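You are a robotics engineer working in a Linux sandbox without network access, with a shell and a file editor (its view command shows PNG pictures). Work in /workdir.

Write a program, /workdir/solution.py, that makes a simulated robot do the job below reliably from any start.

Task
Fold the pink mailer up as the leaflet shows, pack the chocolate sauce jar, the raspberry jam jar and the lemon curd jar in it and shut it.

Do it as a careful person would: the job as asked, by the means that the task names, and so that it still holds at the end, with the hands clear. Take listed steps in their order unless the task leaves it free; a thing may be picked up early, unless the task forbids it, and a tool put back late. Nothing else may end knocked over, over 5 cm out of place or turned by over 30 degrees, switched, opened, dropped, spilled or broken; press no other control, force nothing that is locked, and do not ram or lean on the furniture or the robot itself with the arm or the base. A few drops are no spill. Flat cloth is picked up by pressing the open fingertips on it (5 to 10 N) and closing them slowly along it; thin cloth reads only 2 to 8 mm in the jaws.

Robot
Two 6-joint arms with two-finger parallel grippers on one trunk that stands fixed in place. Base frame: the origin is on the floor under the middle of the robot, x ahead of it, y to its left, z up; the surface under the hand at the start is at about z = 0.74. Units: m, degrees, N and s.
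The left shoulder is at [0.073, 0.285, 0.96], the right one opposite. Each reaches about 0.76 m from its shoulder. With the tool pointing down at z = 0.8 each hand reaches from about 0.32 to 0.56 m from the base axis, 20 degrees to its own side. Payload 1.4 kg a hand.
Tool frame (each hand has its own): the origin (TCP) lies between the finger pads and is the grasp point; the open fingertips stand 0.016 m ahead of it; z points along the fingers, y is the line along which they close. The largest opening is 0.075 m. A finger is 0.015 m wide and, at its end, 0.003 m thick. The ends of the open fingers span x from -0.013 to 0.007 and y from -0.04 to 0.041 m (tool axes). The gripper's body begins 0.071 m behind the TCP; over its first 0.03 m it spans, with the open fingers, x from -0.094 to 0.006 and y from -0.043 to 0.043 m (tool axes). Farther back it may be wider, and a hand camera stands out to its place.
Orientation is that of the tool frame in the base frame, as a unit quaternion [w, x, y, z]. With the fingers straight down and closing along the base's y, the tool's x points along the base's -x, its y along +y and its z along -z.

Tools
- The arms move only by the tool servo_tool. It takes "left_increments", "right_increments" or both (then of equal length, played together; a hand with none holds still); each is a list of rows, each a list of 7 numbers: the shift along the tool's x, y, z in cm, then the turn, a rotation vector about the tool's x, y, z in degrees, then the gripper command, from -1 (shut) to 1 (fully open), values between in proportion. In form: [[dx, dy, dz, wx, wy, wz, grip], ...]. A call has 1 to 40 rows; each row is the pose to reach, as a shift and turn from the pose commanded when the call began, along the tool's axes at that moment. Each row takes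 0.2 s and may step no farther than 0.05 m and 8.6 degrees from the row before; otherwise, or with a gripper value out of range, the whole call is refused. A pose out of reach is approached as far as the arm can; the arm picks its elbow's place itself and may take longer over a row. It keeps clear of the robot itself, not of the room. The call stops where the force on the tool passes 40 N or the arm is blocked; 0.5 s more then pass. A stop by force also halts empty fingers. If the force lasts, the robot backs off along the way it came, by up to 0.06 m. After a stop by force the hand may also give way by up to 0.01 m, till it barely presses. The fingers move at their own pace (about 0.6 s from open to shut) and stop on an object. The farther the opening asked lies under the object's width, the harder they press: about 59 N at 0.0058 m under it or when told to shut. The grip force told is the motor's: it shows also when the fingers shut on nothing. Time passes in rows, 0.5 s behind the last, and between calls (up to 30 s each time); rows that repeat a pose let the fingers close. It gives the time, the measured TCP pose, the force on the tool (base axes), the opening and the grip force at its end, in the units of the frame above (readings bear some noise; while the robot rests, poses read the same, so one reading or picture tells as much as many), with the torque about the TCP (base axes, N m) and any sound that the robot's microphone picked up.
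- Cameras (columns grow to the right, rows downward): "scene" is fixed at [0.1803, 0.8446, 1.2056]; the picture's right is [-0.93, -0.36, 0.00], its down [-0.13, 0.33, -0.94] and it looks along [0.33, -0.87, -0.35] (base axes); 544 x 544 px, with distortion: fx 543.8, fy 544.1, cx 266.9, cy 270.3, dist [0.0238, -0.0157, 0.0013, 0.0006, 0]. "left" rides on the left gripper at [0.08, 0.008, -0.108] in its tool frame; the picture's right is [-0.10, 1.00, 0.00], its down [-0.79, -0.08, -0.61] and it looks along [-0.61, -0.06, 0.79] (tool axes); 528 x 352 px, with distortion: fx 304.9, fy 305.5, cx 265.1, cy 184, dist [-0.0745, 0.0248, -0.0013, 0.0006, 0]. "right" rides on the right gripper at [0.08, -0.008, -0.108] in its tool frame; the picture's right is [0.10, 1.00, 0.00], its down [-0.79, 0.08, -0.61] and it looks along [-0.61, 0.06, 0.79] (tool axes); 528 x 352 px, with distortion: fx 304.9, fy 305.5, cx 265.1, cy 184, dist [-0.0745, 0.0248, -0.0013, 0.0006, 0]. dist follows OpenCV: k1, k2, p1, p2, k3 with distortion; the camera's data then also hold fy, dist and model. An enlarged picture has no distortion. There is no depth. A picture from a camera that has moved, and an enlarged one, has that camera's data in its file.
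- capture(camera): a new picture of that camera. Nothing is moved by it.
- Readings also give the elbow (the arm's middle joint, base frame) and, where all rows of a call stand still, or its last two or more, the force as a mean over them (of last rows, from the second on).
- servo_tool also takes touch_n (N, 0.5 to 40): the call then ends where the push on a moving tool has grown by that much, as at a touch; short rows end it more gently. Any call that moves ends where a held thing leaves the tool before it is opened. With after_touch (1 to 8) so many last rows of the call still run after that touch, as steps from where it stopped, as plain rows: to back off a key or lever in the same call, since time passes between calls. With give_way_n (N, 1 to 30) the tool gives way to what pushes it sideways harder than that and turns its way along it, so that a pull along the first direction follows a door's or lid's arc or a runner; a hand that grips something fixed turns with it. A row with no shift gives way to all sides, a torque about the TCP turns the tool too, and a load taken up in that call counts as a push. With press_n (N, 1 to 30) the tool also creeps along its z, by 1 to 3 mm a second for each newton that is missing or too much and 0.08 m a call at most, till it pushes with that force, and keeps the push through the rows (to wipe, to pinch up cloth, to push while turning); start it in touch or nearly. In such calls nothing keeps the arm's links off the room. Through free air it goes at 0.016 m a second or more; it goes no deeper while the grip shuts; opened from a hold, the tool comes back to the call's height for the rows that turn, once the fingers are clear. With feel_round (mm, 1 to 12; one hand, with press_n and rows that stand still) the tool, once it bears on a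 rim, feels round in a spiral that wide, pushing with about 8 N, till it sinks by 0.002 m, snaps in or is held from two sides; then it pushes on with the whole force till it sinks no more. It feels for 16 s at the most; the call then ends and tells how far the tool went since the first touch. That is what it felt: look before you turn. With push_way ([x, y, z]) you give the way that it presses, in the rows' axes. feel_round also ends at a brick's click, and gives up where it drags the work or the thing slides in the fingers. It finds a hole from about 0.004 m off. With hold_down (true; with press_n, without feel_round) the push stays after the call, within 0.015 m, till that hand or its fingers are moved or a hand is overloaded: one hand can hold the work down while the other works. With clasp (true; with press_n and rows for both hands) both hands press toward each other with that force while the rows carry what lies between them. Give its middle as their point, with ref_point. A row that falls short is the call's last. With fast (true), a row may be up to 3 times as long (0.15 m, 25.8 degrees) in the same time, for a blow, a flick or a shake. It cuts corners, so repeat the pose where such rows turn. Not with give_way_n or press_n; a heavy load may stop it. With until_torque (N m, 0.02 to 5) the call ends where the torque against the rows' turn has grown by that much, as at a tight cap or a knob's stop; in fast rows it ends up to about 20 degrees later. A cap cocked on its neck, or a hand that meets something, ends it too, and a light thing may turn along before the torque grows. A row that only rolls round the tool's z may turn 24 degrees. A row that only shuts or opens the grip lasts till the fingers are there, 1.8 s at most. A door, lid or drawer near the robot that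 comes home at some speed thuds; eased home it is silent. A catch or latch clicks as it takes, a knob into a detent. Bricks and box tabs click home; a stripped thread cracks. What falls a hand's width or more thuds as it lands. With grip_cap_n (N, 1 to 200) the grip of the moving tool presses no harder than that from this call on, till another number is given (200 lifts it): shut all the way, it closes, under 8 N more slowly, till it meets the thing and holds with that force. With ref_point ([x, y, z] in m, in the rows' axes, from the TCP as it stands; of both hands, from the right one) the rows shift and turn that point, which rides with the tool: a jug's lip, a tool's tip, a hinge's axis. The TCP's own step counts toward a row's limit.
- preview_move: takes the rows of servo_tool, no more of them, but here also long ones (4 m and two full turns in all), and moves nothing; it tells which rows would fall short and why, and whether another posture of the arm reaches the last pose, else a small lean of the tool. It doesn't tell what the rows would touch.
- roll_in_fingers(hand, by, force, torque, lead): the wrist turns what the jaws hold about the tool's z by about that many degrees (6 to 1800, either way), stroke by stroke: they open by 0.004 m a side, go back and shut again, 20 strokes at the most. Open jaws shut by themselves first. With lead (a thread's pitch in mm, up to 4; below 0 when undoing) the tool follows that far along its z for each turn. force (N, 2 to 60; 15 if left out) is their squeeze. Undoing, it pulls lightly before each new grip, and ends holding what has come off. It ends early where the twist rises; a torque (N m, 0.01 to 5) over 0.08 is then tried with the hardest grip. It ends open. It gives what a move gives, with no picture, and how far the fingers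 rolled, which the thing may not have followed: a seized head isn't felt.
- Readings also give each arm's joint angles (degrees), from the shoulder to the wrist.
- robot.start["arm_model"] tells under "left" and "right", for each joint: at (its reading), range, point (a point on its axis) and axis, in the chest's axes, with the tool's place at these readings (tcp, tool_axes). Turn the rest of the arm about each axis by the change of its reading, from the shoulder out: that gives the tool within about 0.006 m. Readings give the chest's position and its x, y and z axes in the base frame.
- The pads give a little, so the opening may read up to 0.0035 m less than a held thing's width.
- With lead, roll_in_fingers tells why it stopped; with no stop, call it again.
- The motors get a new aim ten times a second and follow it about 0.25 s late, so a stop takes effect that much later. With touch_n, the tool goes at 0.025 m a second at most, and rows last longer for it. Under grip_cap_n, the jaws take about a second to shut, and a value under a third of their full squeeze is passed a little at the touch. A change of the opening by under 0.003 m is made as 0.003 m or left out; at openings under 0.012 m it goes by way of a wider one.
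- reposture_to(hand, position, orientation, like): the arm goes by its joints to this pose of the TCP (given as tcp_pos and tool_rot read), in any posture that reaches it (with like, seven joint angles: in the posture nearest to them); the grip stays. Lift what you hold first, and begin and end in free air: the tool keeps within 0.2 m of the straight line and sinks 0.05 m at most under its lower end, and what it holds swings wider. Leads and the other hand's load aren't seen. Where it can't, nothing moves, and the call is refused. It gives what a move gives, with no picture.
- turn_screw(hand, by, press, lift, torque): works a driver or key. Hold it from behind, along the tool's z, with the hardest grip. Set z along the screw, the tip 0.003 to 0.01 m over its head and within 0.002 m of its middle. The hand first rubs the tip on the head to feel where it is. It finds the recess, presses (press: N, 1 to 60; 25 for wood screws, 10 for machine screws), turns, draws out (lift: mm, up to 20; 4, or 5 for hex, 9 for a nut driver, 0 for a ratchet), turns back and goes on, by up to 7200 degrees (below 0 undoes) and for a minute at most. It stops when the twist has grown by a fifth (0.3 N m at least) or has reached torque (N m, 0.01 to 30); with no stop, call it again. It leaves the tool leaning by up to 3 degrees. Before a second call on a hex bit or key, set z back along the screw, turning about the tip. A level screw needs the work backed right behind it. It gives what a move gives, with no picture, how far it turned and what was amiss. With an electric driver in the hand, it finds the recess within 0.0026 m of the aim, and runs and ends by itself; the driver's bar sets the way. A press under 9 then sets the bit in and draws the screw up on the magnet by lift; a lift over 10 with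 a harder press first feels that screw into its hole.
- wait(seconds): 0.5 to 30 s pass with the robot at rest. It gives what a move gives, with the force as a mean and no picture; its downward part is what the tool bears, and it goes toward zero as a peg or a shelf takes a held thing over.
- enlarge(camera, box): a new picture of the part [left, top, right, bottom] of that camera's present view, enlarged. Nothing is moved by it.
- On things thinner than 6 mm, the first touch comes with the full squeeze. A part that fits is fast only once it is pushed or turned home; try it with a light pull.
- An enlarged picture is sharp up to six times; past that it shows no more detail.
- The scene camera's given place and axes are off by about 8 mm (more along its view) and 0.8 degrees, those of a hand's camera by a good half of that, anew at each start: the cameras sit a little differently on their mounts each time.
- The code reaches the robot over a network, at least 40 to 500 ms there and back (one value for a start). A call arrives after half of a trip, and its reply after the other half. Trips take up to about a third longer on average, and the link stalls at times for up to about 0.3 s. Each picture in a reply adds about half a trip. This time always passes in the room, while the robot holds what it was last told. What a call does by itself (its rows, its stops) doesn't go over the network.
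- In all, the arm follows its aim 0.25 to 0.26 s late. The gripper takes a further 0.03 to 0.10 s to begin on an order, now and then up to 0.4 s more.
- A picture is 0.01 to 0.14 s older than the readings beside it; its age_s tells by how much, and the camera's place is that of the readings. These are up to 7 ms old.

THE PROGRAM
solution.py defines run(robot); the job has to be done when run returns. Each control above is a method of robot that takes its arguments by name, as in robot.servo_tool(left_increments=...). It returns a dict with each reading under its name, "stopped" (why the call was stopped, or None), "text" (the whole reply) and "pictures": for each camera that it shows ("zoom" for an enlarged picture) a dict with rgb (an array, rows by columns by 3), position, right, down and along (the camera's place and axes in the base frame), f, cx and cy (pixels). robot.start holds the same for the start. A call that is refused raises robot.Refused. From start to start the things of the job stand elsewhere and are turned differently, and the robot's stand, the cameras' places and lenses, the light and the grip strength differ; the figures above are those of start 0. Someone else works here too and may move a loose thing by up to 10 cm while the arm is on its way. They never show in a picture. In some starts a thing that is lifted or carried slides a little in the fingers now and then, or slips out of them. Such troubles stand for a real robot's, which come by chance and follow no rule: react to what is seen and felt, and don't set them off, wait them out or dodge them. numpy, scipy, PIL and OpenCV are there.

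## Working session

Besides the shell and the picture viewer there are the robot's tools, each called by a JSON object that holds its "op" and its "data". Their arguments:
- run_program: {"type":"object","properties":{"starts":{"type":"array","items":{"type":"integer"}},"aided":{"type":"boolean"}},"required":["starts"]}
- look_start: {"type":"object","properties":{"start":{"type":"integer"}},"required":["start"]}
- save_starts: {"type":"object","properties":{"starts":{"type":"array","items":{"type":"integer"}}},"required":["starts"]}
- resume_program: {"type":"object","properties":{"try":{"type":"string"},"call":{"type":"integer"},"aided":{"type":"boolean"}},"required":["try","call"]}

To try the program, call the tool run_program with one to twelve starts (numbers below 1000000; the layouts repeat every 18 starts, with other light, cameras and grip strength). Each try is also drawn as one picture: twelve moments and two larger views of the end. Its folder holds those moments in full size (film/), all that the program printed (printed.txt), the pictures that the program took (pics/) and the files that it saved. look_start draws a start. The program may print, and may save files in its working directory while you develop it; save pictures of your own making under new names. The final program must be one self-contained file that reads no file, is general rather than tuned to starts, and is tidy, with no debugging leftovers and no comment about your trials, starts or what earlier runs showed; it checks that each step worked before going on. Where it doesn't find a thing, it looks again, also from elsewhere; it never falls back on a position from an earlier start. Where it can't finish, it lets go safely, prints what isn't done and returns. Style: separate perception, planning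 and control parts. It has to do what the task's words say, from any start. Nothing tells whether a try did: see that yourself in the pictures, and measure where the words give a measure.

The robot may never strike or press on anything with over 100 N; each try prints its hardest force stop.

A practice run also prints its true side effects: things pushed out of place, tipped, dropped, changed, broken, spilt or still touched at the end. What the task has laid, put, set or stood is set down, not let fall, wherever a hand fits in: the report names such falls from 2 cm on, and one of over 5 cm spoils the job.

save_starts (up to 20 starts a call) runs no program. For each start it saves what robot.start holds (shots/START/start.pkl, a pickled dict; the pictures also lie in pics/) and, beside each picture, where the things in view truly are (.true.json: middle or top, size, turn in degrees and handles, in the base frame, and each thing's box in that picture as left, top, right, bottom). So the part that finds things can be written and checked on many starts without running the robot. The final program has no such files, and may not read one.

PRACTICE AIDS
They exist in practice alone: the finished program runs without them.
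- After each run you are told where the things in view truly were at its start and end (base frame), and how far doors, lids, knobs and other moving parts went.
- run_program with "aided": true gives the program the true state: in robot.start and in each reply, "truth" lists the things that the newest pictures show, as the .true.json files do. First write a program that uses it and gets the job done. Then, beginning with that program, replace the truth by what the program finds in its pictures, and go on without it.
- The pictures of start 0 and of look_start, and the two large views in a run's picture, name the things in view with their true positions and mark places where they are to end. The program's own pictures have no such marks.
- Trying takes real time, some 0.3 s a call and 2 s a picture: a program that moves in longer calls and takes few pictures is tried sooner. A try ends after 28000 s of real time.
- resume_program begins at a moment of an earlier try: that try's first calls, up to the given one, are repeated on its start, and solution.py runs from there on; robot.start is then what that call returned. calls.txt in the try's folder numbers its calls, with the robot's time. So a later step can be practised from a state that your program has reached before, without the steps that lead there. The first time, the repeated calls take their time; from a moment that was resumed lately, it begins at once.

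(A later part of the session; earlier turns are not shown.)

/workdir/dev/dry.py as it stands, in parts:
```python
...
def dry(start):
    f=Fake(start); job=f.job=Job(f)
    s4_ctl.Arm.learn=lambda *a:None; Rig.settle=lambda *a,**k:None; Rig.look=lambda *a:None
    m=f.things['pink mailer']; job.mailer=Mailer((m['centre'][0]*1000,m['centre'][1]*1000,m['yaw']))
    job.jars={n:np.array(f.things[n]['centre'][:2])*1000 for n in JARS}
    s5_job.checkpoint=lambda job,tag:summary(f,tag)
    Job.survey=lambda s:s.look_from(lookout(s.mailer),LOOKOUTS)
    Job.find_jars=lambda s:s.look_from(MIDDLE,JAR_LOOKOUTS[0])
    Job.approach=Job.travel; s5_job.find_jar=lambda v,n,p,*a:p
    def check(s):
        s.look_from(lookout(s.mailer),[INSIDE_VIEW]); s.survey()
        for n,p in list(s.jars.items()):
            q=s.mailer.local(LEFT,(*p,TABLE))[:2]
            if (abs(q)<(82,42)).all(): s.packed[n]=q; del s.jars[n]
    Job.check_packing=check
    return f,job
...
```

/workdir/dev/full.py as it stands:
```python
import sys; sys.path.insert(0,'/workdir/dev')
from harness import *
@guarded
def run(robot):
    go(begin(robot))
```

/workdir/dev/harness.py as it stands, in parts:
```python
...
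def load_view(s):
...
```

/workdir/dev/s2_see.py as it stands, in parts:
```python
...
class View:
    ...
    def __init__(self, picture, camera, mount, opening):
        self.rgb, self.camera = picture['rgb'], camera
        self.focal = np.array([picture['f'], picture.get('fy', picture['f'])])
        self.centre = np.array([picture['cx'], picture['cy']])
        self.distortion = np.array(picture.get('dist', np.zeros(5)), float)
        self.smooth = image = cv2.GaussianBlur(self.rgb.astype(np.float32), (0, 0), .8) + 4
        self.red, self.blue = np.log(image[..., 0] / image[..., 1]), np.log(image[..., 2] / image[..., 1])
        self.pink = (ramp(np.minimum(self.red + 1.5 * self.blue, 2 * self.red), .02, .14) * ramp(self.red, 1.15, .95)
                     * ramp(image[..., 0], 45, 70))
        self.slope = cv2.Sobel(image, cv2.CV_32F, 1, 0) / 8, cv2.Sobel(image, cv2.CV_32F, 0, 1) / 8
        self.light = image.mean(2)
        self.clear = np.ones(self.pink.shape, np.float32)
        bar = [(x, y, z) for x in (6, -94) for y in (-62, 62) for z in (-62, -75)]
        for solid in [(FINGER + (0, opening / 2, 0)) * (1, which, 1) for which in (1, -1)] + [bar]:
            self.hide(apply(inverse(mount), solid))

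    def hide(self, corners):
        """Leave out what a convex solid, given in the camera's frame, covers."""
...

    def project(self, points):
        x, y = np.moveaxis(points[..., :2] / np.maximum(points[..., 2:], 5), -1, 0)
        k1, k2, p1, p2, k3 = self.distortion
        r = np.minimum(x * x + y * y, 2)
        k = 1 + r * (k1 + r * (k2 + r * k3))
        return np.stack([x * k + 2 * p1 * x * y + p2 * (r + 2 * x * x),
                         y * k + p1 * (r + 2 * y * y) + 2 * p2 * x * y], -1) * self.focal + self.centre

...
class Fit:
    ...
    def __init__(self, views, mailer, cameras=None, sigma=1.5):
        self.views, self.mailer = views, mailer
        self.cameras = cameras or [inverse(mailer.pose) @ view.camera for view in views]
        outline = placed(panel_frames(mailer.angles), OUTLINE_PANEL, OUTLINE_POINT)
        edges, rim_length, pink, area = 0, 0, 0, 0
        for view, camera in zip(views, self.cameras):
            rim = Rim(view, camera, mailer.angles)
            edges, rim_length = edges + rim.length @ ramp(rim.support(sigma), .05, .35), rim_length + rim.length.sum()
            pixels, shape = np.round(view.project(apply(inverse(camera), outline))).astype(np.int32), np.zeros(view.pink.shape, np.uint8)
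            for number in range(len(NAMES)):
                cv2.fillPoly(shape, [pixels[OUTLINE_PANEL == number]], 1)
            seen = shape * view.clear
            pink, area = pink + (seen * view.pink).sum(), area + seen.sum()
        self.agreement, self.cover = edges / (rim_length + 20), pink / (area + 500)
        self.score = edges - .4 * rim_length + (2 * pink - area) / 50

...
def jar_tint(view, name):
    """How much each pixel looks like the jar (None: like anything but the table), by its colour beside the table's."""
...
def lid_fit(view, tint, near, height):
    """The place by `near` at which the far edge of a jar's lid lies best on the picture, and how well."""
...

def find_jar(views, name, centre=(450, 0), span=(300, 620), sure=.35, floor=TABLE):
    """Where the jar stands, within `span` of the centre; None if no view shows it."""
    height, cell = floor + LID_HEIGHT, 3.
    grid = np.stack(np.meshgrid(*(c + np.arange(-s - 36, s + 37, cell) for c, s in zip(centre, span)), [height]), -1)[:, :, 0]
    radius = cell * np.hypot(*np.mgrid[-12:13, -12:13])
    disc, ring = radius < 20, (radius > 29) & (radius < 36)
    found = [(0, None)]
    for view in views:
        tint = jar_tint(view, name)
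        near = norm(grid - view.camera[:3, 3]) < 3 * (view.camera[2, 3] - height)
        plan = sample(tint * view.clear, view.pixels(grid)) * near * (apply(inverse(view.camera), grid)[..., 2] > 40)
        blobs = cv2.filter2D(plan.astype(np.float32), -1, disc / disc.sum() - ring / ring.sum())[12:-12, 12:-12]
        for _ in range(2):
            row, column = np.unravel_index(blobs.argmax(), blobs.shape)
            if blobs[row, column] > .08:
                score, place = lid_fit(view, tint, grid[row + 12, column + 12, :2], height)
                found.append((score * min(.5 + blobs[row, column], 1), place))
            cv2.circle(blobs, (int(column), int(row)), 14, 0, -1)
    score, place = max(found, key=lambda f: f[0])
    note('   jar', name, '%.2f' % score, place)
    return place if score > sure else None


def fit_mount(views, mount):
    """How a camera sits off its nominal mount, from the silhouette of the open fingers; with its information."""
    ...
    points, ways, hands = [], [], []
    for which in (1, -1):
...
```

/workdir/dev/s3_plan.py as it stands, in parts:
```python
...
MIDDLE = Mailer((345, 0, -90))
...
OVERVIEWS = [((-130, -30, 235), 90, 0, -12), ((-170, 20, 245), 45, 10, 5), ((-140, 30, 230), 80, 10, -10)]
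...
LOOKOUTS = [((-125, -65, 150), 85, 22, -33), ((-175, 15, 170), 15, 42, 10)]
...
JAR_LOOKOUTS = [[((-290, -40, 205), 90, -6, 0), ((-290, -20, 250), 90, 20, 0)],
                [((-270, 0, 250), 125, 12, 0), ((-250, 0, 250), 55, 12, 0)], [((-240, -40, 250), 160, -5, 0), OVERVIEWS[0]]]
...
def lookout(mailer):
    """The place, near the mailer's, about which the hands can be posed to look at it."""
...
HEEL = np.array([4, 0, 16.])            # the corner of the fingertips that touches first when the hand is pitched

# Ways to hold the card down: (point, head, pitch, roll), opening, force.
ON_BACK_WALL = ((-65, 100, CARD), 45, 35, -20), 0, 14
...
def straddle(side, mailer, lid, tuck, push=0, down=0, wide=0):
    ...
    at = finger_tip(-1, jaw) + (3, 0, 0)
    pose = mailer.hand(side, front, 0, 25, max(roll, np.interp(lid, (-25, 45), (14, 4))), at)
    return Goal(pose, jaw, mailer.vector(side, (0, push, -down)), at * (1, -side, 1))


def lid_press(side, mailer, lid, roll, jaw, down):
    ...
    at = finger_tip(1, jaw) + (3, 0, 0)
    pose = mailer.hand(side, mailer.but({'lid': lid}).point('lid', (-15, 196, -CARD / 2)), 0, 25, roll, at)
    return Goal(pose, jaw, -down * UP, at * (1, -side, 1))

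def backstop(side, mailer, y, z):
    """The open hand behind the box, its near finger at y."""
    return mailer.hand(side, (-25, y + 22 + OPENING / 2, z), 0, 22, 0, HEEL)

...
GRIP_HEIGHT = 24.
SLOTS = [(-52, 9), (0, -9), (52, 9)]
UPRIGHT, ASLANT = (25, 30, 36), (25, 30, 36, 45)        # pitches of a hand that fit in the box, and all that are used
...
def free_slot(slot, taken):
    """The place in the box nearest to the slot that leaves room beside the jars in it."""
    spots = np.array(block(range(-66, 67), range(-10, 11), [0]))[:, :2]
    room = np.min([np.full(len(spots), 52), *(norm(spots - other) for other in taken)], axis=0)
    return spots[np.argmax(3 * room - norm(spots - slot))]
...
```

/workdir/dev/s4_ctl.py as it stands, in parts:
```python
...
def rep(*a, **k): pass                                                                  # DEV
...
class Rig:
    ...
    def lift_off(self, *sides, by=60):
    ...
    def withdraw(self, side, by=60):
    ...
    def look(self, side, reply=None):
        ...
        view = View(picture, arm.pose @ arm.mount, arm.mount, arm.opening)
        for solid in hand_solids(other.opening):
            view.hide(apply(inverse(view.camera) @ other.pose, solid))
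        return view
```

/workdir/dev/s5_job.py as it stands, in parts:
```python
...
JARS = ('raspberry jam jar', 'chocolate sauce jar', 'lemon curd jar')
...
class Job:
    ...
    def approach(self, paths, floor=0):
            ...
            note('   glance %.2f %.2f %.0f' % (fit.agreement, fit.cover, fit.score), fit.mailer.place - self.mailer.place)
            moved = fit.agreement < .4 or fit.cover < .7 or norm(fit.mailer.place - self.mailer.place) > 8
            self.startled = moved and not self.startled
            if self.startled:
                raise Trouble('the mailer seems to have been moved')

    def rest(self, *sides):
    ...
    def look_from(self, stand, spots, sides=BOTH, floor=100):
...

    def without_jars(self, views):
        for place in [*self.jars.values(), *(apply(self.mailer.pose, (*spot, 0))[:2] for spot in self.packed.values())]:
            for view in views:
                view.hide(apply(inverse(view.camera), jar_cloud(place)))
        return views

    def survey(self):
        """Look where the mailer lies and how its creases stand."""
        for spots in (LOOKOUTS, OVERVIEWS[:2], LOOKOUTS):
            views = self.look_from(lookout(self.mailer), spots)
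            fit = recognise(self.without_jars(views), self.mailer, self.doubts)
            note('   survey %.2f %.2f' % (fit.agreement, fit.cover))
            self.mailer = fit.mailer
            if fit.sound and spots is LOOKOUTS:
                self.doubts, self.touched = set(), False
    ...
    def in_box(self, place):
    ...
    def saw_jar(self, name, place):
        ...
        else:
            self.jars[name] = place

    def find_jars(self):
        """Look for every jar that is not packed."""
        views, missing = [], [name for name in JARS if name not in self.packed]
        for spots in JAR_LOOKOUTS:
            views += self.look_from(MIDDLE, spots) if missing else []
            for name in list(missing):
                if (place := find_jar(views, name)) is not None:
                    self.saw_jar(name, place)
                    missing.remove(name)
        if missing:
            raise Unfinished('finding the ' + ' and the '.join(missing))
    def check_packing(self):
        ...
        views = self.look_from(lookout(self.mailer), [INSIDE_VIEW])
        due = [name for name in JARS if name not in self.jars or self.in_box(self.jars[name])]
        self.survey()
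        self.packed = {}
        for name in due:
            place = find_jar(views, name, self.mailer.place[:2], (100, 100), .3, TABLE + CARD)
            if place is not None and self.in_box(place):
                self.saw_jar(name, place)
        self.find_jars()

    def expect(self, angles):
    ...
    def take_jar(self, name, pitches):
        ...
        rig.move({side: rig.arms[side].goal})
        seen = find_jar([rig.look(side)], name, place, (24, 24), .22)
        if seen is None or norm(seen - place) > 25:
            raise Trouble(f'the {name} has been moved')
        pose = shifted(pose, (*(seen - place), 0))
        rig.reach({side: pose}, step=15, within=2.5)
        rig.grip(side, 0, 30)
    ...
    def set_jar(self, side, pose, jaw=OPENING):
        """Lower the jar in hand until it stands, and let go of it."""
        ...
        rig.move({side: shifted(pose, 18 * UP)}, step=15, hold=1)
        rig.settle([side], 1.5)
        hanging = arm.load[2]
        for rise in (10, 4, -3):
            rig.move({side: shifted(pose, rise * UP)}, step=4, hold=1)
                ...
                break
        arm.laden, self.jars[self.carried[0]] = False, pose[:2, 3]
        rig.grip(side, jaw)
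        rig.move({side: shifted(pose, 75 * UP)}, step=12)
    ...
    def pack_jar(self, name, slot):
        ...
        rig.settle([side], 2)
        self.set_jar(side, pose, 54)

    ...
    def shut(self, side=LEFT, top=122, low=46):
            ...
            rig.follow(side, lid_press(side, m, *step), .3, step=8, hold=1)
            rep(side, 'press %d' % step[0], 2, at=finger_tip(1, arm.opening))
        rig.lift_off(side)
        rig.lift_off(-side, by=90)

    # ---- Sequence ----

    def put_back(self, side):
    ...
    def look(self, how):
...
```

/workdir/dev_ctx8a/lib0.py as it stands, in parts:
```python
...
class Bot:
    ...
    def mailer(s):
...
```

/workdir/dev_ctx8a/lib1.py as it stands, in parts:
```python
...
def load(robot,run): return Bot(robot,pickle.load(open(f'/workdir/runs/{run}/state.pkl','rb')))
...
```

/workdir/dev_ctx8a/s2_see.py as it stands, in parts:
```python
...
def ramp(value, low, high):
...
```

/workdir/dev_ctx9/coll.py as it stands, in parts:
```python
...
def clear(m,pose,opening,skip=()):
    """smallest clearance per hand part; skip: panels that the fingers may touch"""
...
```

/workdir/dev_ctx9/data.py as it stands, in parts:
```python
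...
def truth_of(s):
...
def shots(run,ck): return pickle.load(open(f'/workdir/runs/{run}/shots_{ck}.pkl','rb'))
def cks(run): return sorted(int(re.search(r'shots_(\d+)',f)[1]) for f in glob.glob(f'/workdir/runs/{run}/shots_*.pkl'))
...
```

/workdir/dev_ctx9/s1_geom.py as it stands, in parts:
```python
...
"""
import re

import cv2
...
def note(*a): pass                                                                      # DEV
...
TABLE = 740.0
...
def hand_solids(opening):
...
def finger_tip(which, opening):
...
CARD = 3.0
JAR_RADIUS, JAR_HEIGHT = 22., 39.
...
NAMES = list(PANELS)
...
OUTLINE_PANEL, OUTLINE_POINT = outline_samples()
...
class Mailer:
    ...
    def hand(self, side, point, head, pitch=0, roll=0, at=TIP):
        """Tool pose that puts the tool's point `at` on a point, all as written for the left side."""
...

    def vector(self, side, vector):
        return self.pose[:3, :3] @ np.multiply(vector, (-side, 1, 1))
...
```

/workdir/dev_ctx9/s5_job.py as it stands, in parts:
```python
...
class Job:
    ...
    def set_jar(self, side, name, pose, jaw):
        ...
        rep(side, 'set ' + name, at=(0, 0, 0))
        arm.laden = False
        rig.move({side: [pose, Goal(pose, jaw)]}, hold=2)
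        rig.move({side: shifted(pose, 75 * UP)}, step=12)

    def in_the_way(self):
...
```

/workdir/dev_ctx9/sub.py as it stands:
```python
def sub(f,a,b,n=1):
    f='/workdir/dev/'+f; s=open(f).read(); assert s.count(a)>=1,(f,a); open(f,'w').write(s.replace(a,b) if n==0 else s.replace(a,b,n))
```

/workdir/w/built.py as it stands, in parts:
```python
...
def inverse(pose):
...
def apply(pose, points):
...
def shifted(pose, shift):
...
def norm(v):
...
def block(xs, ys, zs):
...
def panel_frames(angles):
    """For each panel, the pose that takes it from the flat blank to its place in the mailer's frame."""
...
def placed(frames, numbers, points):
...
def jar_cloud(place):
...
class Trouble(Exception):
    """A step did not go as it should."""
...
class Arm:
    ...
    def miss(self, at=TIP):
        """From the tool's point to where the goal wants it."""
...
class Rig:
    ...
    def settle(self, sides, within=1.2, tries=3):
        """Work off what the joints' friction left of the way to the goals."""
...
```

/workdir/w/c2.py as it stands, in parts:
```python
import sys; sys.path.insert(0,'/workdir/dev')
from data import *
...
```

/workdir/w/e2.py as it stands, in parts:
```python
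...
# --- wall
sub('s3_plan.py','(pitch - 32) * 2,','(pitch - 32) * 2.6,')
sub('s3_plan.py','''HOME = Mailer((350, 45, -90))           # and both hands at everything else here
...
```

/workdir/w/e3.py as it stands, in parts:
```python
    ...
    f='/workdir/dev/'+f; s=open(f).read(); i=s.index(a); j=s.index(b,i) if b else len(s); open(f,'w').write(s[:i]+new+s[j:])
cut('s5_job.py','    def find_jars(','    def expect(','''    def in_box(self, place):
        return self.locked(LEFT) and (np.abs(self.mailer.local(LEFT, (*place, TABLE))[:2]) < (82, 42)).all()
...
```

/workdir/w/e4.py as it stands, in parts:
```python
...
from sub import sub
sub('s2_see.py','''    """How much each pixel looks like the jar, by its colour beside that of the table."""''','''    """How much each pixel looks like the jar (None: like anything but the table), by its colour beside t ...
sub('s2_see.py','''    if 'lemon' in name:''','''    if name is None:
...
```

```bash
cd /workdir && cat > w/e1.py <<'EOF'
import sys; sys.path.insert(0,'/workdir/dev')
from sub import sub
# 1. close look only confirms
sub('s2_see.py','''def fit_mount(views, mount):''','''def jar_stands(view, place):
    """Whether a close view shows a jar at the place."""
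    score, seen = lid_fit(view, jar_tint(view, None), place, TABLE + JAR_HEIGHT - 2)
    note('   close look %.2f' % score, seen - place)
    return score > .25 and norm(seen - place) < 12


def fit_mount(views, mount):''')
sub('s5_job.py','''        seen = find_jar([rig.look(side)], name, place, (24, 24), .22)
        if seen is None or norm(seen - place) > 25:
            raise Trouble(f'the {name} has been moved')
        pose = shifted(pose, (*(seen - place), 0))
''','''        self.confirm(jar_stands(rig.look(side), place), name)
''')
sub('s5_job.py','''            moved = fit.agreement < .4 or fit.cover < .7 or norm(fit.mailer.place - self.mailer.place) > 8
            self.startled = moved and not self.startled
            if self.startled:
                raise Trouble('the mailer seems to have been moved')
''','''            self.confirm(fit.agreement > .4 and fit.cover > .7 and norm(fit.mailer.place - self.mailer.place) < 8, 'mailer')

    def confirm(self, there, what):
        """Break off if a glance misses the thing, unless a full look has just found it after such a glance."""
        self.startled = not there and not self.startled
        if self.startled:
            raise Trouble(f'the {what} seems to have been moved')
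''')
# 4. slots
sub('s3_plan.py','SLOTS = [(-52, 9), (0, -9), (52, 9)]','SLOTS = [(-48, 11), (0, -11), (48, 11)]')
sub('s3_plan.py','''    spots = np.array(block(range(-66, 67), range(-10, 11), [0]))[:, :2]
    room = np.min([np.full(len(spots), 52), *(norm(spots - other) for other in taken)], axis=0)''','''    spots = np.array(block(range(-54, 55), range(-12, 13), [0]))[:, :2]
    room = np.min([np.full(len(spots), 51), *(norm(spots - other) for other in taken)], axis=0)''')
sub('s5_job.py','self.set_jar(side, pose, 54)','self.set_jar(side, pose, 52)')
sub('s5_job.py','''        rig.settle([side], 1.5)
        hanging = arm.load[2]
''','''        if arm.miss()[2] < -15:
            raise Trouble('there is something under the jar')
        rig.settle([side], 1.5)
        hanging = arm.load[2]
''')
sub('s5_job.py','''        arm.laden, self.jars[self.carried[0]] = False, pose[:2, 3]
''','''        arm.laden = False
        if arm.opening > 37:
            self.saw_jar(self.carried[0], pose[:2, 3])
''')
# 3. packing check
sub('s5_job.py','''        else:
            self.jars[name] = place

''','''        else:
            self.jars[name] = place
            self.packed.pop(name, None)

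''')
sub('s5_job.py','''        due = [name for name in JARS if name not in self.jars or self.in_box(self.jars[name])]
        self.survey()
        self.packed = {}
        for name in due:
            place = find_jar(views, name, self.mailer.place[:2], (100, 100), .3, TABLE + CARD)
            if place is not None and self.in_box(place):
                self.saw_jar(name, place)
        self.find_jars()
''','''        self.survey()
        for name in set(JARS) - set(self.jars):
            place = find_jar(views, name, self.mailer.place[:2], (100, 100), .3, TABLE + CARD)
            if place is not None and self.in_box(place):
                self.saw_jar(name, place)
        self.find_jars()
''')
# 5. cover
sub('s2_see.py','''        self.pink = (ramp(np.minimum(self.red + 1.5 * self.blue, 2 * self.red), .02, .14) * ramp(self.red, 1.15, .95)
                     * ramp(image[..., 0], 45, 70))
''','''        self.lit = ramp(image[..., 0], 45, 70)
        self.pink = ramp(np.minimum(self.red + 1.5 * self.blue, 2 * self.red), .02, .14) * ramp(self.red, 1.15, .95) * self.lit
''')
sub('s2_see.py','self.smooth = image =','image =')
sub('s2_see.py','edges, rim_length, pink, area = 0, 0, 0, 0','edges, rim_length, pink, lit, area = 0, 0, 0, 0, 0')
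sub('s2_see.py','pink, area = pink + (seen * view.pink).sum(), area + seen.sum()','pink, lit, area = pink + (seen * view.pink).sum(), lit + (seen * view.lit).sum(), area + seen.sum()')
sub('s2_see.py','pink / (area + 500)','pink / (lit + .3 * (area - lit) + 500)')
EOF
python3 w/e1.py; grep -n "smooth" dev/*.py w/c2.py; grep -E "survey|glance" runs/074_start*/log.txt | awk '{print $2,$3,$4}' | sort | uniq -c | sort -k2,2 -k3,3n | awk '$3<0.8||$4<0.92'
```

```text
      1 glance 0.54 0.86
      1 glance 0.59 0.91
      1 glance 0.61 0.96
      2 glance 0.62 0.97
      1 glance 0.63 0.97
      1 glance 0.65 0.92
      1 glance 0.65 0.95
      1 glance 0.67 0.87
      1 glance 0.68 0.96
      1 glance 0.68 0.97
      1 glance 0.69 0.88
      1 glance 0.71 0.98
      1 glance 0.72 0.88
      1 glance 0.72 0.96
      1 glance 0.72 0.97
      1 glance 0.73 0.87
      1 glance 0.74 0.87
      1 glance 0.74 0.89
      1 glance 0.74 0.96
      1 glance 0.74 0.99
      2 glance 0.74 0.92
      1 glance 0.75 0.86
      2 glance 0.75 0.89
      1 glance 0.76 0.97
      2 glance 0.76 0.98
      1 glance 0.77 0.91
      2 glance 0.77 0.98
      2 glance 0.78 0.97
      2 glance 0.78 0.98
      1 glance 0.79 0.95
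      1 glance 0.79 0.98
      1 glance 0.79 0.99
      2 glance 0.79 0.97
      1 survey 0.71 0.75
      1 survey 0.71 0.77
      1 survey 0.74 0.97
      4 survey 0.74 0.98
      3 survey 0.75 0.98
      1 survey 0.76 0.96
      1 survey 0.76 0.97
      2 survey 0.76 0.98
      1 survey 0.77 0.96
      1 survey 0.77 0.97
      1 survey 0.77 0.98
      4 survey 0.78 0.98
      1 survey 0.79 0.98
      3 survey 0.79 0.97
```

```bash
cd /workdir && sed -n '/#86[0-9]/,$p' runs/074_start211/log.txt | cut -c1-200 | head -60; ls shots | head -50 | tr '\n' ' '; python3 - <<'EOF'
import json,glob
P=[]
for st in range(18):
    T={t['name']:t for f in glob.glob(f'/workdir/shots/{st}/pics/*.true.json') for t in json.load(open(f))['things']}
    print(st,[(n[:4],int(t['centre'][0]*1000),int(t['centre'][1]*1000)) for n,t in T.items() if 'jar' in n or 'leaf' in n])
EOF
```

```text
#867 lowered l [-12 -61 127] miss [ 0  0 -3] w75.0/0 F [0 0 1] (354 44 -89) rW:99 lid:46 lW:94 tuck:67
#875  > right hand OOR: row 8 (row 8: the arm would meet the other arm; short by 0.006 m and 1.0 degrees)
#877 tuck 80 l [-14 -58 113] miss [ 2 -2  1] w61.6/1 F [ 0 -1  3] (353 44 -90) rW:99 lid:48 lW:94 tuck:82
#879 tuck 101 l [-15 -49 102] miss [3 0 2] w50.3/2 F [ 0 -2  4] (354 44 -90) rW:99 lid:50 lW:94 tuck:102
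#881 tuck 122 l [-17 -38  95] miss [4 4 4] w38.9/5 F [-1 -3  3] (357 44 -92) rW:99 lid:52 lW:94 tuck:116
#882 lid 56 l [-14 -41  86] miss [ 2 -1 -1] w42.0/0 F [-1 -1  4] (357 44 -92) rW:99 lid:55 lW:94 tuck:115
#883 lid 62 l [-14 -42  77] miss [ 2 -2 -2] w42.1/2 F [-1 -2  4] (357 44 -92) rW:99 lid:60 lW:94 tuck:116
#884 lid 68 l [-12 -39  73] miss [ 0 -5 -9] w42.6/9 F [-3 -5  8] (359 43 -92) rW:99 lid:61 lW:94 tuck:116
#885 STOP stopped in row 3 (left hand): the held thing left the tool; the commanded pose is now the measured one
#886 press 71 l [ -7  -6 106] miss [ -5 -11 -14] w41.7/5 F [-4 -3 10] (361 42 -93) rW:99 lid:60 lW:94 tuck:110
#888 press 75 l [  2   6 100] miss [-15 -24 -14] w48.6/2 F [-3  1 10] (361 42 -93) rW:100 lid:60 lW:94 tuck:105
#890 press 90 l [ 3  8 94] miss [-15 -28 -27] w61.9/0 F [-7 -1 25] (361 42 -93) rW:100 lid:61 lW:94 tuck:104
#892  > left hand OOR: row 18 (row 18: the arm would meet the other arm; short by 0.006 m and 1.0 degrees)
#894  > left hand OOR: row 2 (row 2: the arm would meet the other arm; short by 0.02 m and 0.0 degrees)
#897  > right hand OOR: row 1 (row 1: the arm would meet the other arm; short by 0.027 m and 0.0 degrees)
TROUBLE a pose was out of reach
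   survey 0.71 0.75
   survey 0.87 0.95
   survey 0.71 0.77
FAILED Unfinished('finding the mailer')
0 1 10 100 101 102 103 104 105 106 107 108 109 11 110 111 112 113 114 115 116 117 118 119 12 13 14 15 16 17 2 3 4 5 6 7 8 9 0 [('choc', 418, -403), ('rasp', 463, 165), ('lemo', 548, -350)]
1 [('choc', 517, -195), ('rasp', 444, 390), ('lemo', 612, -186)]
2 [('choc', 558, -131), ('rasp', 402, 393), ('lemo', 413, -250)]
3 [('choc', 438, -284), ('rasp', 566, 319), ('lemo', 668, -158)]
4 [('choc', 501, -276), ('rasp', 463, 165), ('lemo', 639, -221)]
5 [('choc', 579, -252), ('rasp', 323, 317), ('lemo', 363, -368)]
6 [('choc', 478, -391), ('rasp', 448, 233), ('lemo', 565, -253)]
7 [('choc', 476, -276), ('rasp', 366, 314), ('lemo', 587, -261)]
8 [('choc', 445, -166), ('rasp', 532, 355), ('lemo', 673, -127)]
9 [('choc', 465, -246), ('rasp', 472, 331), ('lemo', 571, -195)]
10 [('choc', 477, -530), ('rasp', 398, 117), ('lemo', 627, -243)]
11 [('choc', 430, -247), ('rasp', 458, 316), ('lemo', 513, -184)]
12 [('choc', 552, -286), ('rasp', 473, 301), ('lemo', 482, -317)]
13 [('choc', 370, -360), ('rasp', 450, 220), ('lemo', 547, -295)]
14 [('choc', 583, -331), ('rasp', 507, 206), ('lemo', 492, -293)]
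15 [('choc', 478, -273), ('rasp', 485, 124), ('lemo', 496, -522)]
16 [('choc', 397, -354), ('rasp', 487, 166), ('lemo', 531, -318)]
17 [('choc', 574, -261), ('rasp', 471, 467), ('lemo', 489, -231)]
```

```bash
cd /workdir && cat > w/c4.py <<'EOF'
import sys; sys.path.insert(0,'/workdir/dev')
from data import *
import copy
last=[0,None]
def nt(*a): last[:]=float(a[2]),a[3]
s2_see.note=nt
for run in '074_start201 074_start208 074_start211 074_start217 061_start17'.split():
  for ck in cks(run):
    S=shots(run,ck)
    if not any(w in S[-1]['tag'] for w in('room','calib')): continue
    S=S[-4:]; m,J=truth_of(S[-1]); out=[]
    outline=apply(m.pose,placed(panel_frames(m.angles),OUTLINE_PANEL,OUTLINE_POINT))
    for n in [*J,None]:
        V=[load_view(s) for s in S]
        for v in V:
            for k in range(len(NAMES)): v.hide(apply(inverse(v.camera),outline[OUTLINE_PANEL==k]))
            for o,p in J.items():
                if o!=n: v.hide(apply(inverse(v.camera),jar_cloud(p)))
        find_jar(V,None)
        out.append('%s %.2f %s'%((n or 'none')[:4],last[0],'ok' if n and norm(last[1]-J[n])<6 else last[1]))
    print(run[-3:],ck,*out,sep=' | ')
EOF
python3 w/c4.py; ls runs/074_start208/*.pkl
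```

```text
201 | 51 | rasp 0.54 [565. 309.] | choc 0.59 ok | lemo 0.64 ok | none 0.19 [619. 156.]
201 | 75 | rasp 0.57 [511. 392.] | choc 0.60 ok | lemo 0.64 ok | none 0.20 [622. 155.]
201 | 98 | rasp 0.57 [510. 392.] | choc 0.60 ok | lemo 0.64 ok | none 0.18 [618. 148.]
208 | 51 | rasp 0.58 ok | choc 0.53 ok | lemo 0.63 ok | none 0.34 [726. -39.]
211 | 51 | rasp 0.56 ok | choc 0.53 ok | lemo 0.59 ok | none 0.25 [613. 445.]
211 | 74 | rasp 0.56 [457. 382.] | choc 0.53 ok | lemo 0.58 [ 533. -307.] | none 0.28 [622. 447.]
211 | 87 | rasp 0.57 [456. 383.] | choc 0.55 ok | lemo 0.56 ok | none 0.26 [624. 448.]
211 | 110 | rasp 0.59 [456. 383.] | choc 0.54 ok | lemo 0.52 ok | none 0.25 [624. 448.]
217 | 67 | rasp 0.60 ok | choc 0.54 ok | lemo 0.62 ok | none 0.20 [560. 509.]
217 | 99 | rasp 0.59 ok | choc 0.51 ok | lemo 0.62 ok | none 0.43 [708. 235.]
217 | 138 | rasp 0.61 ok | choc 0.51 ok | lemo 0.55 ok | none 0.22 [561. 508.]
t17 | 51 | rasp 0.61 ok | choc 0.56 ok | lemo 0.58 ok | none 0.33 [612. 603.]
t17 | 73 | rasp 0.60 ok | choc 0.54 ok | lemo 0.58 ok | none 0.33 [608. 601.]
t17 | 93 | rasp 0.61 ok | choc 0.54 ok | lemo 0.59 ok | none 0.35 [601. 597.]
t17 | 114 | rasp 0.60 ok | choc 0.53 ok | lemo 0.56 ok | none 0.32 [600. 597.]
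runs/074_start208/ck_51.pkl
runs/074_start208/shots_51.pkl
```

```bash
cd /workdir && grep -h "   jar " runs/074_start*/log.txt runs/06[01]_start*/log.txt | awk '{print $2,$5}' | sort | uniq -c | awk '{printf "%s:%s(%s) ", $2,$3,$1}'; echo; sed -n '/CK 51/,$p' runs/074_start208/log.txt | cut -c1-150
```

```text
chocolate:0.34(1) chocolate:0.40(1) chocolate:0.41(1) chocolate:0.44(1) chocolate:0.45(2) chocolate:0.47(1) chocolate:0.49(1) chocolate:0.50(2) chocolate:0.51(12) chocolate:0.52(7) chocolate:0.53(4) chocolate:0.55(1) chocolate:0.56(1) chocolate:0.57(3) chocolate:0.58(2) chocolate:0.59(1) chocolate:0.62(1) lemon:0.00(1) lemon:0.52(2) lemon:0.53(2) lemon:0.54(1) lemon:0.56(1) lemon:0.57(2) lemon:0.65(3) lemon:0.66(7) lemon:0.67(5) lemon:0.68(7) lemon:0.69(6) lemon:0.70(1) lemon:0.72(1) lemon:0.73(1) lemon:0.75(1) lemon:0.76(3) raspberry:0.00(3) raspberry:0.26(1) raspberry:0.28(1) raspberry:0.31(1) raspberry:0.32(2) raspberry:0.33(1) raspberry:0.34(1) raspberry:0.35(1) raspberry:0.37(2) raspberry:0.41(1) raspberry:0.43(1) raspberry:0.45(4) raspberry:0.57(1) raspberry:0.59(1) raspberry:0.61(1) raspberry:0.62(2) raspberry:0.63(6) raspberry:0.64(1) raspberry:0.65(2) raspberry:0.66(1) raspberry:0.67(5) raspberry:0.68(1) raspberry:0.73(2) raspberry:0.74(7) raspberry:0.75(2) 
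== CK 51 calibrated t=78.2 (251 -118 -97) 
   error [0. 0. 0.] 
   jars rasp [385. 129.] choc [ 481. -521.] lemo [ 624. -230.] | true rasp [388. 125.] t0 choc [ 477.7 -520.6] t0 lemo [ 622.9 -231.1] t0
-- making room 6
   jar raspberry jam jar 0.68 [387. 126.]
#56 took raspberry jam jar l [-258  104   25] miss [-2  1 -1] w42.6/26 F [0 0 1] (251 -118 -97) 
#61 lowered l [-447  -45   35] miss [ 1 -1 -1] w42.6/26 F [-1  0  1] (251 -118 -97) 
#62 lowered l [-447  -45   30] miss [ 1 -1 -2] w42.6/26 F [ 0  1 -1] (251 -118 -97) 
#63 lowered l [-446  -46   26] miss [ 0  0 -5] w42.6/26 F [ 0 -1  6] (251 -118 -97) 
   jar raspberry jam jar 0.00 None
   jar chocolate sauce jar 0.51 [ 480. -521.]
   jar lemon curd jar 0.69 [ 623. -231.]
   jar raspberry jam jar 0.00 None
   jar raspberry jam jar 0.00 None
FAILED Unfinished('finding the raspberry jam jar')
```

```bash
cd /workdir && cat > w/e2.py <<'EOF'
import sys; sys.path.insert(0,'/workdir/dev')
from sub import sub
sub('s1_geom.py','import re\n','import copy\nimport re\n')
sub('s2_see.py','''    def project(self, points):''','''    def without(self, solids):
        """The same view, less what the convex solids cover."""
        view = copy.copy(self)
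        view.clear = self.clear.copy()
        for solid in solids:
            view.hide(apply(inverse(self.camera), solid))
        return view

    def project(self, points):''')
sub('s4_ctl.py','''        for solid in hand_solids(other.opening):
            view.hide(apply(inverse(view.camera) @ other.pose, solid))
        return view''','''        return view.without(apply(other.pose, solid) for solid in hand_solids(other.opening))''')
sub('s1_geom.py','''    def vector(self, side, vector):''','''    def panels(self):
        outline = apply(self.pose, placed(panel_frames(self.angles), OUTLINE_PANEL, OUTLINE_POINT))
        return [outline[OUTLINE_PANEL == number] for number in range(len(NAMES))]

    def vector(self, side, vector):''')
sub('s5_job.py','''    def without_jars(self, views):
        for place in [*self.jars.values(), *(apply(self.mailer.pose, (*spot, 0))[:2] for spot in self.packed.values())]:
            for view in views:
                view.hide(apply(inverse(view.camera), jar_cloud(place)))
        return views
''','''    def without_jars(self, views, but=None):
        places = self.jars | {name: apply(self.mailer.pose, (*spot, 0))[:2] for name, spot in self.packed.items()}
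        return [view.without(jar_cloud(place) for name, place in places.items() if name != but) for view in views]
''')
sub('s5_job.py','''        """Look for every jar that is not packed."""
        views, missing = [], [name for name in JARS if name not in self.packed]
        for spots in JAR_LOOKOUTS:
            views += self.look_from(MIDDLE, spots) if missing else []
            for name in list(missing):
                if (place := find_jar(views, name)) is not None:
                    self.saw_jar(name, place)
                    missing.remove(name)
''','''        """Look for every jar that is not packed: by its colour or, if glare hides that, as the one jar that is left."""
        views, missing = [], [name for name in JARS if name not in self.packed]
        for spots, sure in zip(JAR_LOOKOUTS, (.45, .4, .3)):
            views += self.look_from(MIDDLE, spots) if missing else []
            for name in list(missing):
                if (place := find_jar(views, name, sure)) is not None:
                    self.saw_jar(name, place)
                    missing.remove(name)
            if len(missing) == 1:
                bare = [view.without(self.mailer.panels()) for view in self.without_jars(views, missing[0])]
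                if (place := find_jar(bare, None, .46)) is not None:
                    self.saw_jar(missing.pop(), place)
''')
sub('s2_see.py','def find_jar(views, name, centre=(450, 0), span=(300, 620), sure=.35, floor=TABLE):','def find_jar(views, name, sure, centre=(450, 0), span=(300, 620), floor=TABLE):')
sub('s5_job.py','find_jar(views, name, self.mailer.place[:2], (100, 100), .3, TABLE + CARD)','find_jar(views, name, .3, self.mailer.place[:2], (100, 100), TABLE + CARD)')
sub('s5_job.py','''        for spots in (LOOKOUTS, OVERVIEWS[:2], LOOKOUTS):
            views = self.look_from(lookout(self.mailer), spots)
''','''        for last, spots in ((False, LOOKOUTS), (False, OVERVIEWS[:2]), (True, LOOKOUTS)):
            views = self.look_from(lookout(self.mailer), spots)
''')
sub('s5_job.py','if fit.sound and spots is LOOKOUTS:','if fit.sound and spots is LOOKOUTS or last and fit.agreement > .55 and fit.cover > .7:')
# shut
sub('s3_plan.py','pose = mailer.hand(side, front, 0, 25, max(roll','pose = mailer.hand(side, front, 0, LID_PITCH, max(roll')
sub('s3_plan.py',"(-15, 196, -CARD / 2)), 0, 25, roll, at)","(-15, 196, -CARD / 2)), 0, LID_PITCH, roll, at)")
sub('s3_plan.py',"z), 0, 22, 0, HEEL)","z), 0, LID_PITCH, 0, HEEL)")
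sub('s3_plan.py','''# Ways to hold the card down''','''LID_PITCH = 30                          # hands that work at the lid together lean apart by this much

# Ways to hold the card down''')
sub('s5_job.py','''            rep(side, 'press %d' % step[0], 2, at=finger_tip(1, arm.opening))
        rig.lift_off(side)
        rig.lift_off(-side, by=90)
''','''            rep(side, 'press %d' % step[0], 2, at=finger_tip(1, arm.opening))
            if arm.miss(finger_tip(-side, arm.opening))[2] < -20:
                raise Trouble('the lid is blocked')
        rig.withdraw(side)
        rig.withdraw(-side, 90)
''')
sub('dry.py','s5_job.find_jar=lambda v,n,p,*a:p','s5_job.jar_stands=lambda *a:True')
EOF
python3 w/e2.py; grep -E "press [0-9]" runs/074_start2{01,17}/log.txt | cut -c1-170;  time python3 dev/dry.py 3 | tail -12
```

```text
runs/074_start201/log.txt:#821 press 71 l [ -9 -19  89] miss [-3  3  3] w41.9/0 F [-1  0  1] (362 47 -90) rwt:84 riw:95 rW:101 lid:77 lW:98 tuck:100
runs/074_start201/log.txt:#823 press 75 l [-12 -19  84] miss [0 2 3] w47.8/0 F [ 0 -1  1] (362 47 -90) rwt:84 riw:95 rW:101 lid:78 lW:98 tuck:100
runs/074_start201/log.txt:#825 press 90 l [-12 -15  66] miss [ 0 -5  2] w61.9/0 F [1 0 2] (362 47 -90) rwt:84 riw:95 rW:101 lid:91 lW:98 tuck:88
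runs/074_start217/log.txt:#908 press 73 l [ -8 -17  89] miss [-5 -1 -1] w40.9/0 F [-2 -2  1] (359 45 -90) lW:98 lid:74 tuck:101 rW:98
runs/074_start217/log.txt:#910 press 82 l [ -7 -13  78] miss [-6 -7 -2] w58.2/0 F [-1 -2  3] (359 45 -90) lW:98 lid:82 tuck:97 rW:98
runs/074_start217/log.txt:#912 press 92 l [ -6 -14  67] miss [-6 -7 -3] w61.9/0 F [ 0  0 10] (359 45 -90) lW:98 lid:91 tuck:88 rW:98
raising the right outer wall       jar211 cf 30 gd  53 leaf 257 y  393 | jar 18 cf 31 gd  44 leaf 213 y -392 gap (104, 'hand', 'finger') rows 124
locking the right inner wall       jar154 cf 17 gd  63 leaf 184 y  393 | jar 57 cf 31 gd  21 leaf 168 y -382 gap (87, 'cam', 'hand') rows 196
locking the left inner wall        jar136 cf 26 gd  16 leaf 167 y  477 | jar168 cf 33 gd  55 leaf 255 y -303 gap (72, 'hand', 'hand') rows 163
opening the lid                    jar211 cf 30 gd  59 leaf 145 y  393 | jar168 cf 33 gd  55 leaf 255 y -303 gap (83, 'hand', 'hand') rows 105
packing the raspberry jam jar      jar309 cf 11 gd  63 leaf -20 y  397 | jar145 cf 11 gd  63 leaf 259 y -349 gap (86, 'hand', 'hand') rows 151
packing the lemon curd jar         jar468 cf 30 gd  63 leaf 259 y  393 | jar 78 cf  2 gd  63 leaf 106 y -303 gap (86, 'hand', 'hand') rows 125
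packing the chocolate sauce jar    jar 99 cf 30 gd  63 leaf 259 y  393 | jar 99 cf 25 gd  63 leaf 165 y -383 gap (86, 'hand', 'hand') rows 143
folding the left wing              jar 99 cf 21 gd  63 leaf  95 y  393 | jar 99 cf 18 gd  63 leaf 182 y -303 gap (56, 'hand', 'hand') rows 117
folding the right wing             jar 99 cf 16 gd  63 leaf 197 y  393 | jar 99 cf 27 gd  63 leaf 139 y -338 gap (57, 'hand', 'hand') rows 117
folding the tuck                   jar 99 cf 15 gd  63 leaf 197 y  393 | jar 99 cf 31 gd  63 leaf 259 y -338 gap (213, 'finger', 'finger') rows 88
shutting the lid                   jar 99 cf 15 gd  29 leaf 188 y  393 | jar 99 cf 15 gd  63 leaf  41 y -338 gap (70, 'finger', 'hand') rows 168
549
real	0m12.196s
user	0m11.850s
sys	0m0.370s
```

```bash
cd /workdir && python3 - <<'EOF'
import sys; sys.path.insert(0,'/workdir/dev')
from sub import sub
sub('s5_job.py','arm.opening))[2] < -20:','arm.opening))[2] < -15:')
from data import *
# exercise find_jars on saved views
job,*_=pickle.load(open('/workdir/runs/074_start208/ck_51.pkl','rb')); S=shots('074_start208',51)[-4:]
job.look_from=lambda *a:[load_view(s) for s in S]
real=s5_job.find_jar
s5_job.find_jar=lambda v,n,*a: None if n and 'rasp' in n else real(v,n,*a)
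t=time.time(); job.find_jars(); print(job.jars,time.time()-t)
print(jar_stands(load_view(S[0]),job.jars['raspberry jam jar']))
EOF
cp dev/full.py solution.py
```

```text
{'raspberry jam jar': array([387., 126.]), 'chocolate sauce jar': array([ 481., -521.]), 'lemon curd jar': array([ 624., -230.])} 0.6242272853851318
True
```

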